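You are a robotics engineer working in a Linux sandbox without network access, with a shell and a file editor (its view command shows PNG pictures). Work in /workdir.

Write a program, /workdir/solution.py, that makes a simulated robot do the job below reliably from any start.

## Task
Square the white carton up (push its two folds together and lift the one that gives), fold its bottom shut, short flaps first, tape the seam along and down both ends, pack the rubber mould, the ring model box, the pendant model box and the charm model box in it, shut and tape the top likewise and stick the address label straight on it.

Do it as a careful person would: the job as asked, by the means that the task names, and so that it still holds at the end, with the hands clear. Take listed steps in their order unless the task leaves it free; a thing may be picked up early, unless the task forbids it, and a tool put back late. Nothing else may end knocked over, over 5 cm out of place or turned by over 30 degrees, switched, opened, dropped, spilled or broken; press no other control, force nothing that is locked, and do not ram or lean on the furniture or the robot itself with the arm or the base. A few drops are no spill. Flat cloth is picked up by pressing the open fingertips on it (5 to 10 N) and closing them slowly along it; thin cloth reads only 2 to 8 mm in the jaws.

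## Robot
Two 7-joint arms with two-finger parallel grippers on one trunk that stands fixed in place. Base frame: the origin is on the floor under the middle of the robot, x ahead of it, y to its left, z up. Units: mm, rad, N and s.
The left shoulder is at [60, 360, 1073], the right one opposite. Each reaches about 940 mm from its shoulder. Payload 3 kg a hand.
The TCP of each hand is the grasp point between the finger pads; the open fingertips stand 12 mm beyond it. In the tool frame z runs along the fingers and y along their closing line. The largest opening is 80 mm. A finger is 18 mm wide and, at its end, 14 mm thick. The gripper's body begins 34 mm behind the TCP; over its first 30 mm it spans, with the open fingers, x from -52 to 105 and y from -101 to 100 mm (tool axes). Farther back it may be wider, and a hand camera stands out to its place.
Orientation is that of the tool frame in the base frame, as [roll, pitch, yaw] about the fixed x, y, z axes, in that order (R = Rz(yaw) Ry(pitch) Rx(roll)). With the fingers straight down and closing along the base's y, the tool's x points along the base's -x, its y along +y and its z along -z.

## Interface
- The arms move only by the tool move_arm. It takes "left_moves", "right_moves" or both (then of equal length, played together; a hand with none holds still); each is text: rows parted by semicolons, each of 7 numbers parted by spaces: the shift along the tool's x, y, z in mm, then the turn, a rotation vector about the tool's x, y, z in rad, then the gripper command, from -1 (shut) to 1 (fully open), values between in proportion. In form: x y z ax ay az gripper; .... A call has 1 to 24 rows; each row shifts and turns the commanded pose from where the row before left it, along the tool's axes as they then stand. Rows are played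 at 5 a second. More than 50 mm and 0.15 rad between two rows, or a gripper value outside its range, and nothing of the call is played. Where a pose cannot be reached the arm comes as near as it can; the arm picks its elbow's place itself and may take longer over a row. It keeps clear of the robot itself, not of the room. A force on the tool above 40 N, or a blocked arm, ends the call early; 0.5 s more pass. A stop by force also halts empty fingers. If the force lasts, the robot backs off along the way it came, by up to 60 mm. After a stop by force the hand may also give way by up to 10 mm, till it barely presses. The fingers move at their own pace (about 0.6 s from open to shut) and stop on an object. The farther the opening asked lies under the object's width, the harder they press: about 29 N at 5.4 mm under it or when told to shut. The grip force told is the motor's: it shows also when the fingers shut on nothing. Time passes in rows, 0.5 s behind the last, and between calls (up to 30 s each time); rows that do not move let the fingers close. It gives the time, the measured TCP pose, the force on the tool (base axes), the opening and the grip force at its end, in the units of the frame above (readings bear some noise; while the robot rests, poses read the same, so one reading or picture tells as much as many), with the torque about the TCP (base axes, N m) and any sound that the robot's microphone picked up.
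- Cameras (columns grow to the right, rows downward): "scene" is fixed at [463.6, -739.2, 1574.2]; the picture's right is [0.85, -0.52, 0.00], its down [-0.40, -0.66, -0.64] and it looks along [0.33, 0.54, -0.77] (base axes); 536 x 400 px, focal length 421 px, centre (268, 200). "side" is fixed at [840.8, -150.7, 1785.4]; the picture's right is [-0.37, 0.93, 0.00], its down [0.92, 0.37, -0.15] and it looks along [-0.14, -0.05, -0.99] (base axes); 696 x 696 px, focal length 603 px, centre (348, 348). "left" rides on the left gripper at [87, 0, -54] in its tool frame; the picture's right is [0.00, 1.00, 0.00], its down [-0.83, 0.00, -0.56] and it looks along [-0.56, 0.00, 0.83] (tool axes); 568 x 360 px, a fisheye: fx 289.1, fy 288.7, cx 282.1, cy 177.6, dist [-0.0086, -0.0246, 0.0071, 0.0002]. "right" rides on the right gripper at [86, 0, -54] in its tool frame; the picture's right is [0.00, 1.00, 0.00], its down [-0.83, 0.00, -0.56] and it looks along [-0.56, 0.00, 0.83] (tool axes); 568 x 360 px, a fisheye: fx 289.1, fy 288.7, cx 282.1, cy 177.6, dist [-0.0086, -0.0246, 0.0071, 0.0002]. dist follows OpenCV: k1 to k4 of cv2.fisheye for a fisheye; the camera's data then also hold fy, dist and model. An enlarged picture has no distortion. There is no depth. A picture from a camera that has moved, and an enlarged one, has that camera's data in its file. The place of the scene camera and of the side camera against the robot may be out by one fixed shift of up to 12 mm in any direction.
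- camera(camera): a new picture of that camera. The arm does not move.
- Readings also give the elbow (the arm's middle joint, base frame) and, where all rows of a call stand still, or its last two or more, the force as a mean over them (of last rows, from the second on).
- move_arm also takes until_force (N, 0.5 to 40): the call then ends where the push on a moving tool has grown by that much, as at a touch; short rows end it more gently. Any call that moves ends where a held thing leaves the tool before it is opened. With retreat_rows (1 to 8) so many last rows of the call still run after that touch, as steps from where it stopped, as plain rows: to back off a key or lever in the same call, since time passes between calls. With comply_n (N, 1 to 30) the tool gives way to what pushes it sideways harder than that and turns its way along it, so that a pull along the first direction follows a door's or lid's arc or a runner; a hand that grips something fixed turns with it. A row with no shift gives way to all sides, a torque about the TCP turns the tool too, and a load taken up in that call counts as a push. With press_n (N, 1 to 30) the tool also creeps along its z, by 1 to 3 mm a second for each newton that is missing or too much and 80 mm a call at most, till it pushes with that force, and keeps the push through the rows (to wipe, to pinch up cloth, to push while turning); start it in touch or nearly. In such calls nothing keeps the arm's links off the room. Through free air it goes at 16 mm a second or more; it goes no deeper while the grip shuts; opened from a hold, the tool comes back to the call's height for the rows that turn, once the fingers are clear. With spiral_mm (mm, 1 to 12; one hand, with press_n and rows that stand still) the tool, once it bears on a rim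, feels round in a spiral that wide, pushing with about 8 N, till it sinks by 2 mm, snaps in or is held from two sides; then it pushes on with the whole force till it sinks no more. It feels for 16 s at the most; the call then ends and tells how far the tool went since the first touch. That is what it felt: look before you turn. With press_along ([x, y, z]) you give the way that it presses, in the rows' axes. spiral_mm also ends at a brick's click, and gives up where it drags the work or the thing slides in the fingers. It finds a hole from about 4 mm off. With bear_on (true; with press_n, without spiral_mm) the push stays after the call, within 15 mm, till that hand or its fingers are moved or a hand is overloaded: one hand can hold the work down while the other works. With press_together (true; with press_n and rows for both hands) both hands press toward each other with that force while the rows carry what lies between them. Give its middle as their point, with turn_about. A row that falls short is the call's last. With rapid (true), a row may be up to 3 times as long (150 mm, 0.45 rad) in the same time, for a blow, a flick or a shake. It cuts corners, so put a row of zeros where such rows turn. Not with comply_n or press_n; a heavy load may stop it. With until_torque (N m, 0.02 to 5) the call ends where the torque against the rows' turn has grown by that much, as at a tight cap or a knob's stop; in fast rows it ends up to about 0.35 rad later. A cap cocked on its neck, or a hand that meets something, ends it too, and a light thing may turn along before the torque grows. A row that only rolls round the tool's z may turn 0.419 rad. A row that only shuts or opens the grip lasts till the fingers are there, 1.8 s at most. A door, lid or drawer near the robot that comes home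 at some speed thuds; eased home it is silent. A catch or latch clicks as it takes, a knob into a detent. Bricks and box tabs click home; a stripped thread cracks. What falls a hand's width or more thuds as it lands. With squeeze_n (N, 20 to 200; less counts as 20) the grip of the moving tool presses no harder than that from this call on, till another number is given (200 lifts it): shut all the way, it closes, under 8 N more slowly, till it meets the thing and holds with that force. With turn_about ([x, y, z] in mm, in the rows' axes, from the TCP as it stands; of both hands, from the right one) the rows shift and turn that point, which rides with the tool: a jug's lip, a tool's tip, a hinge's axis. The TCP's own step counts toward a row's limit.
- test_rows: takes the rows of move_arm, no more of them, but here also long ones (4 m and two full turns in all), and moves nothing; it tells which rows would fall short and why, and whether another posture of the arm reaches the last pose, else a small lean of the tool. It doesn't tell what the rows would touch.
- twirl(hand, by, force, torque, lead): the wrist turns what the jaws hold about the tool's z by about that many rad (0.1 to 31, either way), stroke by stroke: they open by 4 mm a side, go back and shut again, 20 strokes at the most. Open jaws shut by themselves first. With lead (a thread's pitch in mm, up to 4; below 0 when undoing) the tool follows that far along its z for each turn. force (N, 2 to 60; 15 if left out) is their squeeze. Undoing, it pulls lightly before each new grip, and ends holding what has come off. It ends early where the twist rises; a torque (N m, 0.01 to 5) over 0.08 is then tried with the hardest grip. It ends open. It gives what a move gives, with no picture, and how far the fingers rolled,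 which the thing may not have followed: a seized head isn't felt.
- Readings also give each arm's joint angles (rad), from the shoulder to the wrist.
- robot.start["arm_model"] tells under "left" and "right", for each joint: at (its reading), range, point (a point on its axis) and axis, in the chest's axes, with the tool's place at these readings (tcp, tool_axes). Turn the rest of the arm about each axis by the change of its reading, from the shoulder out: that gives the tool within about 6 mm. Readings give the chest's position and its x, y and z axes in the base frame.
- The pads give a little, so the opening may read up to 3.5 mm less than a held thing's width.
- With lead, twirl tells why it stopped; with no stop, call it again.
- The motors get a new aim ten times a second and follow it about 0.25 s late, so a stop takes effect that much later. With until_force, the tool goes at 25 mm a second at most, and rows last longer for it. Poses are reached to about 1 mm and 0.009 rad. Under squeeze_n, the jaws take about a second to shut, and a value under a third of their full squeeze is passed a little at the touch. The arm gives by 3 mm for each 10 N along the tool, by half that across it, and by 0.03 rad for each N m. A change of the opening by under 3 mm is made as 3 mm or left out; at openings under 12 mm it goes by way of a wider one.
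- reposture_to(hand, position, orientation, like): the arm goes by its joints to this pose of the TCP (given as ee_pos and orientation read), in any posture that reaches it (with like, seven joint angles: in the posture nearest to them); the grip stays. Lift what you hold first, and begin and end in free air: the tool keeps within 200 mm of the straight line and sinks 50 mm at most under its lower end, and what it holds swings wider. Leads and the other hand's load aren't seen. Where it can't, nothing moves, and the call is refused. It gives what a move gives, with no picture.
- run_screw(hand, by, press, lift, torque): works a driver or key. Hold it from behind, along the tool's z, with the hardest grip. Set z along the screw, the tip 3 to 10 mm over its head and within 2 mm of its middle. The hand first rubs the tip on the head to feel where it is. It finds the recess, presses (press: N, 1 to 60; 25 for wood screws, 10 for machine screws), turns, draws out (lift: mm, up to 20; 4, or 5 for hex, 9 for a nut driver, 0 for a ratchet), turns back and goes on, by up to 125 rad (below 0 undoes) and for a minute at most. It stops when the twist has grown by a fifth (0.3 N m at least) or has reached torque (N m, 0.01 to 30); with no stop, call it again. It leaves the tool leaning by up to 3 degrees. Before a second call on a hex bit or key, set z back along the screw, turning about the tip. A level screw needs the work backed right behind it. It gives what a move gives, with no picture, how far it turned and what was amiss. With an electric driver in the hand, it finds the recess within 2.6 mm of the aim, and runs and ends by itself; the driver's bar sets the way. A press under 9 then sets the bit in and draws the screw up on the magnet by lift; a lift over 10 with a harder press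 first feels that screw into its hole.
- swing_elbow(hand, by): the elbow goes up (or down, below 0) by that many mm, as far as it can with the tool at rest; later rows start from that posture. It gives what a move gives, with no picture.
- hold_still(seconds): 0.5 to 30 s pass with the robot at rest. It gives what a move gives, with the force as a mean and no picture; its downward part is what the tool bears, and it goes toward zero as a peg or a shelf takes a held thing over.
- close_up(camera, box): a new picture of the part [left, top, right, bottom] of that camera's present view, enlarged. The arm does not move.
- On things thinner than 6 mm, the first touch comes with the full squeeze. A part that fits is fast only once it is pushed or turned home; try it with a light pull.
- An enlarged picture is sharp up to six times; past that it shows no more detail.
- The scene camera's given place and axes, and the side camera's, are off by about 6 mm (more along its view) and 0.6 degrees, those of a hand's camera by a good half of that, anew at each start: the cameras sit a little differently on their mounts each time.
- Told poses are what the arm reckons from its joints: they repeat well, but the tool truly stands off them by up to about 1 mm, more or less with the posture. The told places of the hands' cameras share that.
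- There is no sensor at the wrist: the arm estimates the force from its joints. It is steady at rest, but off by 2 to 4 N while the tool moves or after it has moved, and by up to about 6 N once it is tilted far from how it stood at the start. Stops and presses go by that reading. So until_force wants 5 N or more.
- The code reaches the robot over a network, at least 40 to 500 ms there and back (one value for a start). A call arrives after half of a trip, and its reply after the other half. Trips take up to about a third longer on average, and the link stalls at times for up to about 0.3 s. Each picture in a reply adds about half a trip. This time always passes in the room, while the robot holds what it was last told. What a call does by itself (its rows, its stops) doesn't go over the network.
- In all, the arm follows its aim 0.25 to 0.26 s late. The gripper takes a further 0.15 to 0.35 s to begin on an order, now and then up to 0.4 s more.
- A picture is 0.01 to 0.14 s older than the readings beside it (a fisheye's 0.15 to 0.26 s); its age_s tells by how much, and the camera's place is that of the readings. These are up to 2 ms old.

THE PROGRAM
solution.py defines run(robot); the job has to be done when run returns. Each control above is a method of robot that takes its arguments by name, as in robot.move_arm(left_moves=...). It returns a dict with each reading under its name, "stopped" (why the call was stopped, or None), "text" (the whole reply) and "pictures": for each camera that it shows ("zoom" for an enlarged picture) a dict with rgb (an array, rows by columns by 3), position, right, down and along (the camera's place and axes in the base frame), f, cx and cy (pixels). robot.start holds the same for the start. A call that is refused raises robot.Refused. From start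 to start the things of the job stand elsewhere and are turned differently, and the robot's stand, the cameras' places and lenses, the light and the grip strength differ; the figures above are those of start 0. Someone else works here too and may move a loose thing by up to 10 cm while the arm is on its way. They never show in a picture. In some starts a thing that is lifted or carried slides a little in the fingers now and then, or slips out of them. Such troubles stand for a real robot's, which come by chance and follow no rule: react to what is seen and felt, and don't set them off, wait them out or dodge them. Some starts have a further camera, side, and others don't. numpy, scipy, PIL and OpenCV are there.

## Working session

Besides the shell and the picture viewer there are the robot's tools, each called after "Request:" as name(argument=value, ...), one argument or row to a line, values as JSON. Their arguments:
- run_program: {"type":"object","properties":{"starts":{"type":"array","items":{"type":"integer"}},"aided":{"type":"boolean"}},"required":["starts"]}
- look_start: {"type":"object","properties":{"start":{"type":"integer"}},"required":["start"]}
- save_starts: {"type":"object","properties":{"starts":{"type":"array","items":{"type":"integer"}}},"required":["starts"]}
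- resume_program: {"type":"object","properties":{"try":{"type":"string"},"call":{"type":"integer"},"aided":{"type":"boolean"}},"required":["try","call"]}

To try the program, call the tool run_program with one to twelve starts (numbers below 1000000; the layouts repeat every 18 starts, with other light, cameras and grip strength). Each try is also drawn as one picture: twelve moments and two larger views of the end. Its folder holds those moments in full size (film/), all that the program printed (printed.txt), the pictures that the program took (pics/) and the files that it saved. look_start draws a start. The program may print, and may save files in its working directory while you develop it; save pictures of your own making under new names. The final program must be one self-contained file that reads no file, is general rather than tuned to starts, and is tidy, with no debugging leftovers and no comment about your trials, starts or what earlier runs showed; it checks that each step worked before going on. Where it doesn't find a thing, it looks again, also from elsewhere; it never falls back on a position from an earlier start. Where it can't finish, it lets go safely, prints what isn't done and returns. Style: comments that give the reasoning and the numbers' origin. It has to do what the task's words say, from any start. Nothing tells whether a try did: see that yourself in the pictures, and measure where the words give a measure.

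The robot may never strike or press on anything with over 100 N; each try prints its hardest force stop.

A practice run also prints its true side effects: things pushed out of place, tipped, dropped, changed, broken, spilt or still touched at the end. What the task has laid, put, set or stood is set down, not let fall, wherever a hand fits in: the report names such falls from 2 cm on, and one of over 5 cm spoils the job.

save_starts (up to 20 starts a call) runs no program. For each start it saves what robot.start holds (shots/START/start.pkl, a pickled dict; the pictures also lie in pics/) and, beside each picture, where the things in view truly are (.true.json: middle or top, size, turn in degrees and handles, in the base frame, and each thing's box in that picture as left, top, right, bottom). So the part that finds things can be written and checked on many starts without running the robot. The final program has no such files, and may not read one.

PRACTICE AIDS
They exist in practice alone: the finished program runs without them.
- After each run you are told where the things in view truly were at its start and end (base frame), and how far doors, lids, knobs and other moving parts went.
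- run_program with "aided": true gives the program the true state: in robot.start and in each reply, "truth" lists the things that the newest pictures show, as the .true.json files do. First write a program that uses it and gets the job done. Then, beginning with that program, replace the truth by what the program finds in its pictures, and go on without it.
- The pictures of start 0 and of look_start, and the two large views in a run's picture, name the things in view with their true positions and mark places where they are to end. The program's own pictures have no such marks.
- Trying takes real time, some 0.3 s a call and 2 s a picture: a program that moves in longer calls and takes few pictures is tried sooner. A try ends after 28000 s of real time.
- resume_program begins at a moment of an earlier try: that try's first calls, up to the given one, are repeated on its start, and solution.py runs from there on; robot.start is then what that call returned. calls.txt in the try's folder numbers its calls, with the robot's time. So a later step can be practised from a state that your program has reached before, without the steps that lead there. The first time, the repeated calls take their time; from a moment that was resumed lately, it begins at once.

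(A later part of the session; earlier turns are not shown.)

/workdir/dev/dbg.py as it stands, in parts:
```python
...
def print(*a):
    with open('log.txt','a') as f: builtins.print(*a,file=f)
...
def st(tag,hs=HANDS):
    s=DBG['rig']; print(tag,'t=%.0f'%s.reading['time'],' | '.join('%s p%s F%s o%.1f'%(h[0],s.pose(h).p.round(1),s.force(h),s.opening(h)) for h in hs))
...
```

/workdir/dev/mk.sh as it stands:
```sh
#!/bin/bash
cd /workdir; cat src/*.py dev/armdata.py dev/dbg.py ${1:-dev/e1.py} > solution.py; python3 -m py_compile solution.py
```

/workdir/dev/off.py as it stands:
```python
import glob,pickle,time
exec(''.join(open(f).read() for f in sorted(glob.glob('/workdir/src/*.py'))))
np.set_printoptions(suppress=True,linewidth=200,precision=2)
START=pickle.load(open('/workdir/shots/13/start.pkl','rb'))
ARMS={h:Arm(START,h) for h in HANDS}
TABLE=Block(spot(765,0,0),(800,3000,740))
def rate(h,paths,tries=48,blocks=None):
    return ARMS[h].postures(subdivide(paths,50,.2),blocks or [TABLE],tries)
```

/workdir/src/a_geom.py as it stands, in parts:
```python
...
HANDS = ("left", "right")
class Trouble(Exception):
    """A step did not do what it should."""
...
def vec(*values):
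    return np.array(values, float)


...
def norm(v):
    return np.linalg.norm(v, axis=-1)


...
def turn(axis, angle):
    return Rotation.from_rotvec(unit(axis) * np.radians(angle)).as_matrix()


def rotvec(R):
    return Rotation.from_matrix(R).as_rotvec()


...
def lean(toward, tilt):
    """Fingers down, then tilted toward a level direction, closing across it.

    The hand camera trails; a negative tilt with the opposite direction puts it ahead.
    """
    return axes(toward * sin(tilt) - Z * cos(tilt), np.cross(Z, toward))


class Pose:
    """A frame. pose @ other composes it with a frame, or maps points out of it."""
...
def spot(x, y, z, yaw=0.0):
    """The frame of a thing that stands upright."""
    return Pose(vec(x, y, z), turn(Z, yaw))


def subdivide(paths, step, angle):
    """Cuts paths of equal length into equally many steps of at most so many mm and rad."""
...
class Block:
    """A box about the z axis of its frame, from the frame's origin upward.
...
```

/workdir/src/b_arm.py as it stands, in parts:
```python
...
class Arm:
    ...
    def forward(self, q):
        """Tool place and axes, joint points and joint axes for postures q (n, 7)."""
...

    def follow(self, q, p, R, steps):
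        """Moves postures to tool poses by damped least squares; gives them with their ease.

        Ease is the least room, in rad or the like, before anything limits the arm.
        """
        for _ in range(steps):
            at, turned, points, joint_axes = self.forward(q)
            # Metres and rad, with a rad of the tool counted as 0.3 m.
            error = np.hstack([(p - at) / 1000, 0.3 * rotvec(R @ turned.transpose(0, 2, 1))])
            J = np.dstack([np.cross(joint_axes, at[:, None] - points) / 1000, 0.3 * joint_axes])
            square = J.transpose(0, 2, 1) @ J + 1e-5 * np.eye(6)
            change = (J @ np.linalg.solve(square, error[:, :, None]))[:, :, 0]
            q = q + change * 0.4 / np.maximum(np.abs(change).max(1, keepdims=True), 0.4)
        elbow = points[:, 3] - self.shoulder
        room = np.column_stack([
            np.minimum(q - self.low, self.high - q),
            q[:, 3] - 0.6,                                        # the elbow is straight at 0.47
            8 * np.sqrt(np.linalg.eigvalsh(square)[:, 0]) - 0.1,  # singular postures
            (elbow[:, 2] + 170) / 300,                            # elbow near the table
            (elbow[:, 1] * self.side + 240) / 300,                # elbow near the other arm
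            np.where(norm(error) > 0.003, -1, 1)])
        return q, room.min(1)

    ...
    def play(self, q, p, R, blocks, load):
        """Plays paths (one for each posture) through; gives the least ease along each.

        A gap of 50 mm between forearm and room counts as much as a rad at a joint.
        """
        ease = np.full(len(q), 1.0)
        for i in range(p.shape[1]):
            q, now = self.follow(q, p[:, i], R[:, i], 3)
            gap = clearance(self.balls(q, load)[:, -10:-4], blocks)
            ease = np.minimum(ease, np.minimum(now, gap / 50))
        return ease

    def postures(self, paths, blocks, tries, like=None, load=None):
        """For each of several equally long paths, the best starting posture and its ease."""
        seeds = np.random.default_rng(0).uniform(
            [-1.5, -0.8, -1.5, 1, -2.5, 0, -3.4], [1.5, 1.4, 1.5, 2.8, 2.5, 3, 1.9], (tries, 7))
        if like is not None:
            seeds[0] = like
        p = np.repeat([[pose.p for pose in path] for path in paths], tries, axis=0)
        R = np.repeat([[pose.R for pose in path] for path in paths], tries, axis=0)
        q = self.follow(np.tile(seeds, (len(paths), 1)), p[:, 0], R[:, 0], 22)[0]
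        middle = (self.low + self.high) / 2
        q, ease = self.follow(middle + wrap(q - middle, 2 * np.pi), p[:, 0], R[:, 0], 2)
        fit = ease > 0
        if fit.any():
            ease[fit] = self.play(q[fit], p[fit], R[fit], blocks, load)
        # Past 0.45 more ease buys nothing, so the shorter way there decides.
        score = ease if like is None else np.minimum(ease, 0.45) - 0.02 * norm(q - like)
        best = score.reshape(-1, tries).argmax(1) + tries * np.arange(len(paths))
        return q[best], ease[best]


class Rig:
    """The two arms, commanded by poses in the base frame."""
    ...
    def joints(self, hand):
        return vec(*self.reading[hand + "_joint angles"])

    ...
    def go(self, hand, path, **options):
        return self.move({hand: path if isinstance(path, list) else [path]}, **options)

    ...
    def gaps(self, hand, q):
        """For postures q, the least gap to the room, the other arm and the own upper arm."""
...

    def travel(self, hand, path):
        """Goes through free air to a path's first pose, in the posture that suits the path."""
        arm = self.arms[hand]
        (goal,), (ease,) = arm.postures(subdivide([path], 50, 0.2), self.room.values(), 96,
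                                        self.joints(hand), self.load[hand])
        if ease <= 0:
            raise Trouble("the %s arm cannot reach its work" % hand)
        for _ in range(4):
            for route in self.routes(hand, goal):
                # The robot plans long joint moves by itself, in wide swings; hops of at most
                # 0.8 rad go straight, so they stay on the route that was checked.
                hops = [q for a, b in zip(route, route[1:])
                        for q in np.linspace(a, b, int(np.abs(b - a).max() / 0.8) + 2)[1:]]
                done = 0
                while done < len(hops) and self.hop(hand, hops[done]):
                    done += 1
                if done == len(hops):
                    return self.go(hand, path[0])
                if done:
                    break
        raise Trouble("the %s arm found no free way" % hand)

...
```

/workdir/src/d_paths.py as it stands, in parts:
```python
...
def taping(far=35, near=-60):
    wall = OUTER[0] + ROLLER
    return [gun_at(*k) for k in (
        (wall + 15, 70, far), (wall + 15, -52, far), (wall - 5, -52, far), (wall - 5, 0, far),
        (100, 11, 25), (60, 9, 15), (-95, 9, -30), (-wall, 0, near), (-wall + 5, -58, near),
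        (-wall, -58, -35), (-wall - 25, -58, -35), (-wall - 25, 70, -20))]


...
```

```bash
cd /workdir && cat > tmp/t2.py <<'E'
import json,glob,pickle,cv2,collections
print(cv2.__version__,hasattr(cv2,'SIFT_create'))
N=collections.Counter()
for f in glob.glob('shots/*/pics/*.true.json'):
    for t in json.load(open(f))['things']: N[t['name']]+=1
print([n for n in N if 'carton' not in n])
for f in sorted(glob.glob('runs/*050*/v*.pkl'))[-3:]+sorted(glob.glob('runs/*044*/v*.pkl'))[:3]:
    p=pickle.load(open(f,'rb')); print(f,p['rgb'].shape,{k:v for k,v in p.items() if k in('f','fy','cx','cy','model','age_s')},list(p))
s=pickle.load(open('shots/3/start.pkl','rb')); print([k for k in s]); print({k:v for k,v in s['pictures']['left'].items() if k!='rgb'})
for i in range(18):
    s=pickle.load(open(f'shots/{i}/start.pkl','rb')); print(i,s['left_ee_pos'],s['right_ee_pos'],s['chest position'],s['left_orientation'][2],s['right_orientation'][2],list(s['pictures']))
E
python3 tmp/t2.py; ls runs | tail -3; ls runs/$(ls runs | tail -1); grep -rhi "leaflet\|sheet\|guide" runs/*/printed.txt runs/*/*.txt 2>/dev/null | head -3 | cut -c1-300
```

```text
4.12.0 True
['rubber mould', 'ring model box', 'pendant model box', 'charm model box', 'address label', 'label feeder', 'red tape gun', 'covering rubber slab']
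runs/050_start13/v06_w1.pkl (568, 568, 3) {'f': 675.6, 'cx': 284.1, 'cy': 285.5, 'age_s': 0.228} ['position', 'right', 'down', 'along', 'f', 'cx', 'cy', 'age_s', 'rgb', 'poses', 'truth']
runs/050_start13/v07_w2.pkl (568, 568, 3) {'f': 675.6, 'cx': 284.1, 'cy': 285.5, 'age_s': 0.213} ['position', 'right', 'down', 'along', 'f', 'cx', 'cy', 'age_s', 'rgb', 'poses', 'truth']
runs/050_start13/v08_up.pkl (568, 568, 3) {'f': 675.6, 'cx': 284.1, 'cy': 285.5, 'age_s': 0.232} ['position', 'right', 'down', 'along', 'f', 'cx', 'cy', 'age_s', 'rgb', 'poses', 'truth']
runs/044_start13/v01_f16.pkl (696, 696, 3) {'f': 1562.6, 'cx': 498.3, 'cy': 550.7, 'age_s': 0.029} ['position', 'right', 'down', 'along', 'f', 'cx', 'cy', 'age_s', 'rgb', 'poses', 'truth']
runs/044_start13/v02_f29.pkl (696, 696, 3) {'f': 1562.6, 'cx': 498.3, 'cy': 550.7, 'age_s': 0.037} ['position', 'right', 'down', 'along', 'f', 'cx', 'cy', 'age_s', 'rgb', 'poses', 'truth']
runs/044_start13/v03_end.pkl (400, 536, 3) {'f': 780.7, 'cx': 195.1, 'cy': 183.5, 'age_s': 0.029} ['position', 'right', 'down', 'along', 'f', 'cx', 'cy', 'age_s', 'rgb', 'poses', 'truth']
['stopped', 'text', 'time', 'left_ee_pos', 'left_orientation', 'left_force', 'left_moment', 'left_opening', 'left_finger_force', 'left_joint angles', 'left_elbow', 'right_ee_pos', 'right_orientation', 'right_force', 'right_moment', 'right_opening', 'right_finger_force', 'right_joint angles', 'right_elbow', 'chest position', 'chest axes', 'pictures', 'arm_model']
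{'position': array([ 514.1,  121.5, 1102.5]), 'right': array([8.e-04, 1.e+00, 1.e-04]), 'down': array([ 8.262e-01, -7.000e-04,  5.634e-01]), 'along': array([ 5.634e-01, -4.000e-04, -8.262e-01]), 'f': 289.1, 'cx': 282.1, 'cy': 177.6, 'fy': 288.7, 'dist': array([-0.0086, -0.0246,  0.0071,  0.0002]), 'model': 'fisheye', 'age_s': 0.21}
0 [653.3, 188.4, 1001.8] [459.1, -286.0, 996.6] [-0.2, -0.1, 1073.1] -3.141 -3.142 ['scene', 'right', 'left', 'side']
1 [539.1, 154.1, 983.2] [472.0, -267.9, 991.8] [0.1, 0.1, 1072.7] 3.141 3.142 ['scene', 'right', 'left', 'side']
2 [583.2, 222.2, 1083.7] [462.1, -234.6, 1052.9] [-0.0, 0.0, 1072.9] -3.138 -3.141 ['scene', 'right', 'left', 'side']
3 [600.8, 121.5, 1048.0] [520.7, -359.9, 1082.2] [-0.1, -0.1, 1072.9] 3.142 3.141 ['scene', 'right', 'left', 'side']
4 [551.5, 276.1, 1066.8] [493.5, -229.6, 1052.7] [-0.0, -0.1, 1072.9] 3.141 -3.142 ['scene', 'right', 'left', 'side']
5 [480.4, 237.8, 1019.0] [500.8, -248.5, 1071.6] [0.1, 0.1, 1073.1] -3.14 -3.14 ['scene', 'right', 'left', 'side']
6 [598.7, 159.5, 1061.1] [476.5, -239.7, 1031.1] [-0.1, -0.0, 1073.0] -3.138 -3.141 ['scene', 'right', 'left', 'side']
7 [508.6, 82.6, 1016.0] [580.1, -342.1, 1032.1] [0.1, 0.2, 1073.1] -3.142 -3.14 ['scene', 'right', 'left', 'side']
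8 [514.3, 103.1, 979.0] [521.5, -352.4, 1006.7] [-0.1, -0.1, 1072.9] 3.142 -3.142 ['scene', 'right', 'left', 'side']
9 [638.7, 108.7, 1058.4] [587.8, -350.3, 1027.6] [-0.0, 0.0, 1072.8] 3.141 -3.14 ['scene', 'right', 'left', 'side']
10 [481.2, 61.8, 982.8] [492.2, -296.6, 1027.0] [-0.0, -0.0, 1073.0] -3.14 -3.142 ['scene', 'right', 'left', 'side']
11 [599.0, 191.7, 989.0] [568.0, -339.4, 988.0] [-0.0, 0.1, 1073.2] -3.14 3.141 ['scene', 'right', 'left', 'side']
12 [580.3, 263.6, 1016.7] [480.2, -292.7, 1046.1] [-0.0, -0.1, 1073.0] -3.14 3.142 ['scene', 'right', 'left', 'side']
13 [460.3, 237.9, 1050.4] [549.0, -163.4, 990.2] [-0.1, 0.1, 1073.0] -3.141 -3.14 ['scene', 'right', 'left', 'side']
14 [511.9, 212.3, 1064.3] [653.6, -227.8, 1048.9] [-0.0, 0.2, 1072.8] 3.14 -3.141 ['scene', 'right', 'left', 'side']
15 [517.5, 146.8, 1019.6] [588.1, -306.7, 1013.3] [-0.2, 0.0, 1073.0] 3.141 3.141 ['scene', 'right', 'left', 'side']
16 [527.9, 192.0, 1014.8] [548.0, -211.6, 1013.0] [0.1, -0.1, 1072.9] -3.14 -3.14 ['scene', 'right', 'left', 'side']
17 [559.8, 352.3, 1020.0] [621.9, -177.7, 1041.7] [-0.1, 0.1, 1072.8] -3.14 3.141 ['scene', 'right', 'left', 'side']
048_start13
049_start13
050_start13
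calls.txt
film
film.png
log.txt
pics
printed.txt
solution.py
v01_open.pkl
v01_open.png
v02_b2.pkl
v02_b2.png
v03_b6.pkl
v03_b6.png
v04_up.pkl
v04_up.png
v05_w0.pkl
v05_w0.png
v06_w1.pkl
v06_w1.png
v07_w2.pkl
v07_w2.png
v08_up.pkl
v08_up.png
[{'name': 'white carton', 'centre': [691.0, -287.0, 742.0], 'size': [210.0, 96.0, 4.0], 'yaw': -70.0, 'tilt': 0, 'foot_top_z': [740.0, 743.0]}, {'name': 'rubber mould', 'centre': [670.0, 6.0, 750.0], 'size': [48.0, 66.0, 21.0], 'yaw': 47.0, 'tilt': 0, 'foot_top_z': [740.0, 761.0]}, {'name': 'white c
[{'name': 'white carton', 'centre': [691.0, -287.0, 742.0], 'size': [210.0, 96.0, 4.0], 'yaw': -70.0, 'tilt': 0, 'foot_top_z': [740.0, 743.0]}, {'name': 'rubber mould', 'centre': [670.0, 6.0, 750.0], 'size': [48.0, 66.0, 21.0], 'yaw': 47.0, 'tilt': 0, 'foot_top_z': [740.0, 761.0]}, {'name': 'white c
```

```bash
cd /workdir && cat > dev/e1.py <<'E'
def view(x,y,z,az,nadir):
    R=lean(turn(Z,az)@X,nadir-34); return Pose(vec(x,y,z)-R@vec(86.5,0,-54),R)
V={'left':[(450,220,0,25),(600,-60,70,25),(620,20,-10,5),(600,420,-75,45)],'right':[(620,-260,10,5),(600,-200,-70,30),(450,-500,0,25),(600,-580,75,45)]}
def run(robot):
  try:
    rig=Rig(robot); rig.room={'unknown':Block(spot(900,0,0),(1400,3000,940))}; out=[]
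    rig.travel('right',[view(380,-620,1200,30,34)])
    for h in HANDS:
        for x,y,az,n in V[h]:
            rig.travel(h,[view(x,y,1200,az,n)]); r=robot.camera(camera=h)
            out.append(dict(r['pictures'][h],hand=h,truth=r.get('truth'),reading={k:v for k,v in rig.reading.items() if k not in('pictures','truth')}))
    pickle.dump(out,open('survey.pkl','wb')); st('end')
  except Exception: print(traceback.format_exc())
E
dev/mk.sh
```

```text
(no output)
```

Request:
run_program(
  starts=[6],
  aided=true,
)

```text
start 6: the program ran to its end; ended at 13 s after 10 calls; force stops 0; side effects: none; picture: runs/051_start6/film.png
truly, at the start (base frame, mm): white carton middle [596.0, -206.0, 742.0], turned -80.0 degrees; rubber mould middle [567.0, 229.0, 750.0], turned -8.0 degrees; white carton inside top [554.0, -213.0, 818.0], turned -80.0 degrees; ring model box middle [508.0, 1.0, 758.0], turned -163.0 degrees; pendant model box middle [663.0, 181.0, 755.0], turned -7.0 degrees; charm model box middle [595.0, 5.0, 755.0], turned -22.0 degrees; address label middle [731.0, 45.0, 815.0], turned -99.0 degrees; white carton left bottom flap middle [509.0, -190.0, 748.0], turned to 0.0 degrees (shut 90.0, open 0.0); white carton front bottom flap middle [510.0, -220.0, 742.0], turned to 0.0 degrees (shut 90.0, open 0.0); white carton left wall middle [591.0, -176.0, 748.0], turned to 2.0 degrees (shut 90.0, open 0.0); white carton back bottom flap middle [535.0, -368.0, 751.0], turned to 0.0 degrees (shut 90.0, open 0.0); white carton back wall middle [620.0, -353.0, 751.0], turned to 178.0 degrees (shut 90.0, open 0.0); label feeder middle [757.0, 41.0, 777.0], turned -99.0 degrees; white carton left top flap middle [672.0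, -162.0, 748.0], turned to 0.0 degrees (shut 90.0, open 0.0); white carton front top flap middle [681.0, -191.0, 742.0], turned to 0.0 degrees (shut 90.0, open 0.0); white carton back top flap middle [706.0, -339.0, 751.0], turned to 0.0 degrees (shut 90.0, open 0.0)
truly, at the end (base frame, mm): rubber mould middle [567.0, 229.0, 750.0], turned -8.0 degrees; white carton inside top [554.0, -213.0, 818.0], turned -80.0 degrees; ring model box middle [508.0, 1.0, 758.0], turned -163.0 degrees; pendant model box middle [663.0, 181.0, 755.0], turned -7.0 degrees; charm model box middle [595.0, 5.0, 755.0], turned -22.0 degrees; address label middle [731.0, 45.0, 815.0], turned -99.0 degrees; label feeder middle [757.0, 41.0, 777.0], turned -99.0 degrees; white carton left top flap middle [672.0, -162.0, 748.0], turned to 0.0 degrees (shut 90.0, open 0.0); white carton left wall middle [591.0, -176.0, 748.0], turned to 2.0 degrees (shut 90.0, open 0.0); white carton front top flap middle [681.0, -191.0, 742.0], turned to 0.0 degrees (shut 90.0, open 0.0); white carton left bottom flap middle [509.0, -190.0, 748.0], turned to 0.0 degrees (shut 90.0, open 0.0)
truly, parts that move: white carton left bottom flap turns from 90 (shut) to 0 (open) degrees: 0 at the start, 0 to 0 on the way, 0 at the end; white carton front bottom flap turns from 90 (shut) to 0 (open) degrees: 0 at the start, 0 to 0 on the way, 0 at the end; white carton left wall turns from 90 (shut) to 0 (open) degrees: 2 at the start, 2 to 2 on the way, 2 at the end; white carton back bottom flap turns from 90 (shut) to 0 (open) degrees: 0 at the start, 0 to 0 on the way, 0 at the end; white carton back wall turns from 90 (shut) to 0 (open) degrees: 178 at the start, 178 to 178 on the way, 178 at the end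; white carton left top flap turns from 90 (shut) to 0 (open) degrees: 0 at the start, 0 to 0 on the way, 0 at the end; white carton front top flap turns from 90 (shut) to 0 (open) degrees: 0 at the start, 0 to 0 on the way, 0 at the end; white carton back top flap turns from 90 (shut) to 0 (open) degrees: 0 at the start, 0 to 0 on the way, 0 at the end
```

```bash
cd /workdir && cat runs/051_start6/log.txt | cut -c1-200; cat runs/051_start6/calls.txt | cut -c1-150
```

```text
Traceback (most recent call last):
  File "solution.py", line 624, in run
    rig.travel(h,[view(x,y,1200,az,n)]); r=robot.camera(camera=h)
    ~~~~~~~~~~^^^^^^^^^^^^^^^^^^^^^^^^^
  File "solution.py", line 358, in travel
    raise Trouble("the %s arm cannot reach its work" % hand)
<run_path>.Trouble: the left arm cannot reach its work

1 1.8 s reposture_to
2 3.4 s reposture_to
3 4.3 s move_arm
4 6.4 s reposture_to
5 8.0 s move_arm
6 8.2 s camera
7 10.3 s reposture_to
8 12.1 s reposture_to
9 12.9 s move_arm
10 13.1 s camera
```

```bash
cd /workdir && python3 - <<'E'
s=open('src/b_arm.py').read()
old=s[s.index('        for _ in range(steps):\n            at, turned'):s.index('        elbow = points[:, 3] - self.shoulder')]
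new='''        free = np.ones(q.shape, bool)
        for _ in range(steps):
            at, turned, points, joint_axes = self.forward(q)
            # Metres and rad, with a rad of the tool counted as 0.3 m.
            error = np.hstack([(p - at) / 1000, 0.3 * rotvec(R @ turned.transpose(0, 2, 1))])
            J = np.dstack([np.cross(joint_axes, at[:, None] - points) / 1000, 0.3 * joint_axes])
            J *= free[:, :, None]
            square = J.transpose(0, 2, 1) @ J + 1e-5 * np.eye(6)
            change = (J @ np.linalg.solve(square, error[:, :, None]))[:, :, 0]
            q = q + change * 0.4 / np.maximum(np.abs(change).max(1, keepdims=True), 0.4)
            if stops:
                free &= (q > self.low + 0.1) & (q < self.high - 0.1)
                q = np.clip(q, self.low + 0.1, self.high - 0.1)
'''
s=s.replace(old,new).replace('def follow(self, q, p, R, steps):','def follow(self, q, p, R, steps, stops=True):').replace('''before anything limits the arm.
''','''before anything limits the arm.
        With stops, a joint halts 0.1 rad short of its end and the others take over.
''').replace('p[:, 0], R[:, 0], 22)[0]','p[:, 0], R[:, 0], 18, False)[0]').replace('p[:, 0], R[:, 0], 2)\n','p[:, 0], R[:, 0], 4)\n').replace('p[:, i], R[:, i], 3)','p[:, i], R[:, i], 4)')
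open('src/b_arm.py','w').write(s)
E
cat > tmp/k5.py <<'E'
exec(open('/workdir/dev/off.py').read())
xs=(500,550,600,650,700); ys=(-30,-100,-170,-240,-310); yaws=(-45,-30,-15,0,15,30)
W=[spot(x,y,740,a) for x in xs for a in yaws for y in ys]
def m(h,path,z): return rate(h,[(P+z*Z)@path for P in W],24)[1]
for f,n in((38,-70),(30,-60)):
  t=time.time(); E=[m('right',taping(f,n),z) for z in(123,50)]; print(f,n,time.time()-t)
  for r in range(5): print(' | '.join(' '.join(''.join('.' if v<=0 else str(min(9,int(v*10+.01))) for v in g) for g in e.reshape(5,6,5)[r]) for e in E),xs[r])
E
python3 tmp/k5.py
```

```text
38 -70 3.8581018447875977
..... ..... ..... 0...0 ...12 ...00 | ..... ..... 01... 1...0 ..022 ..... 500
..... ..... 1.... 1...0 ..... ..... | ....1 ..01. 11... 1...1 ..... ..... 550
..... ..1.. 21... ..... ..... ..... | ...00 .1110 321.. ..... ..... ..... 600
..... ..111 ..... ..... ..... ..... | ...12 01221 ..... ..... ..... ..... 650
....2 .11.. ..... ..... ..... ..... | ...13 .0... ..... ..... ..... ..... 700
30 -60 3.9282076358795166
..... ..... ..... 1...0 ..013 .1233 | ..... ..... 01... 0...1 ..113 ..122 500
..... ..... 11... 0...1 ..11. ..... | ..... ..11. 21... 1...1 ..... ..... 550
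....0 ..11. 211.. ..... ..... ..... | ...00 .1110 311.. ..... ..... ..... 600
....1 .1211 1210. ..... ..... ..... | ...12 02321 .00.. ..... ..... ..... 650
....2 .132. ..... ..... ..... ..... | ...13 1221. ..... ..... ..... ..... 700
```

```bash
cd /workdir && python3 - <<'E'
s=open('src/b_arm.py').read()
old=s[s.index('    def travel(self, hand, path):'):s.index('        for _ in range(4):\n            for route')]
new='''    def travel(self, hand, *paths):
        """Goes through free air to the start of a path, in the posture that suits the path.

        Of several paths, the earlier the better, it takes one that comes easy; gives that path.
        """
        here = self.joints(hand)
        q, ease = self.arms[hand].postures(subdivide(paths, 50, 0.2), self.room.values(),
                                           max(24, 96 // len(paths)), here, self.load[hand])
        ease = np.minimum(ease, self.gaps(hand, q) / 100)
        if ease.max() <= 0:
            raise Trouble("the %s arm cannot reach its work" % hand)
        score = np.minimum(ease, 0.3) - 0.02 * norm(q - here) - np.linspace(0, 0.2, len(paths))
        best = np.where(ease > 0, score, -np.inf).argmax()
        self.assume(hand, q[best])
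        self.go(hand, paths[best][0])
        return paths[best]

    def assume(self, hand, goal):
'''
s=s.replace(old,new).replace('''                    return self.go(hand, path[0])''','''                    return''')
open('src/b_arm.py','w').write(s)
E
cat > dev/e1.py <<'E'
def view(x,y,z,az,nadir):
    R=lean(turn(Z,az)@X,nadir-34); return Pose(vec(x,y,z)-R@vec(86.5,0,-54),R)
V={'left':[(430,250,0,25),(520,-40,60,30),(540,0,-15,22),(600,420,-80,45)],'right':[(540,-240,10,22),(600,-200,-75,35),(430,-500,0,25),(600,-580,80,45)]}
def run(robot):
  try:
    rig=Rig(robot); rig.room={'unknown':Block(spot(900,0,0),(1400,3000,940))}; out=[]
    rig.travel('right',[view(380,-620,1200,30,34)])
    for h in HANDS:
        for x,y,az,n in V[h]:
            rig.travel(h,[view(x,y,1180,az,n)]); r=robot.camera(camera=h)
            out.append(dict(r['pictures'][h],hand=h,truth=r.get('truth'),reading={k:v for k,v in rig.reading.items() if k not in('pictures','truth')}))
    pickle.dump(out,open('survey.pkl','wb')); st('end')
  except Exception: print(traceback.format_exc())
E
cat > tmp/k6.py <<'E'
exec(open('/workdir/dev/off.py').read()); exec(open('/workdir/dev/e1.py').read())
for h in HANDS: print(rate(h,[[view(x,y,1180,a,n)] for x,y,a,n in V[h]]))
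E
python3 tmp/k6.py; dev/mk.sh
```

```text
(array([[ 1.71, -0.77, -1.18,  2.12, -0.6 ,  1.54,  0.77],
       [ 1.  ,  0.14, -0.46,  1.78,  0.14,  1.24,  1.54],
       [-0.14,  1.16,  1.64,  1.11, -1.07,  1.96,  0.81],
       [ 0.56, -0.04, -0.55,  1.94,  0.18,  1.21, -1.45]]), array([0.92, 0.54, 0.51, 0.82]))
(array([[-0.24,  0.19,  0.52,  1.72, -0.07,  1.47,  0.12],
       [ 0.89,  0.03, -0.76,  1.89,  0.01,  1.22,  1.44],
       [ 1.24, -0.79, -1.2 ,  2.08, -0.69,  1.6 ,  0.28],
       [-0.58,  0.04,  0.31,  1.83,  0.19,  1.29, -1.73]]), array([0.77, 0.64, 0.93, 0.9 ]))
```

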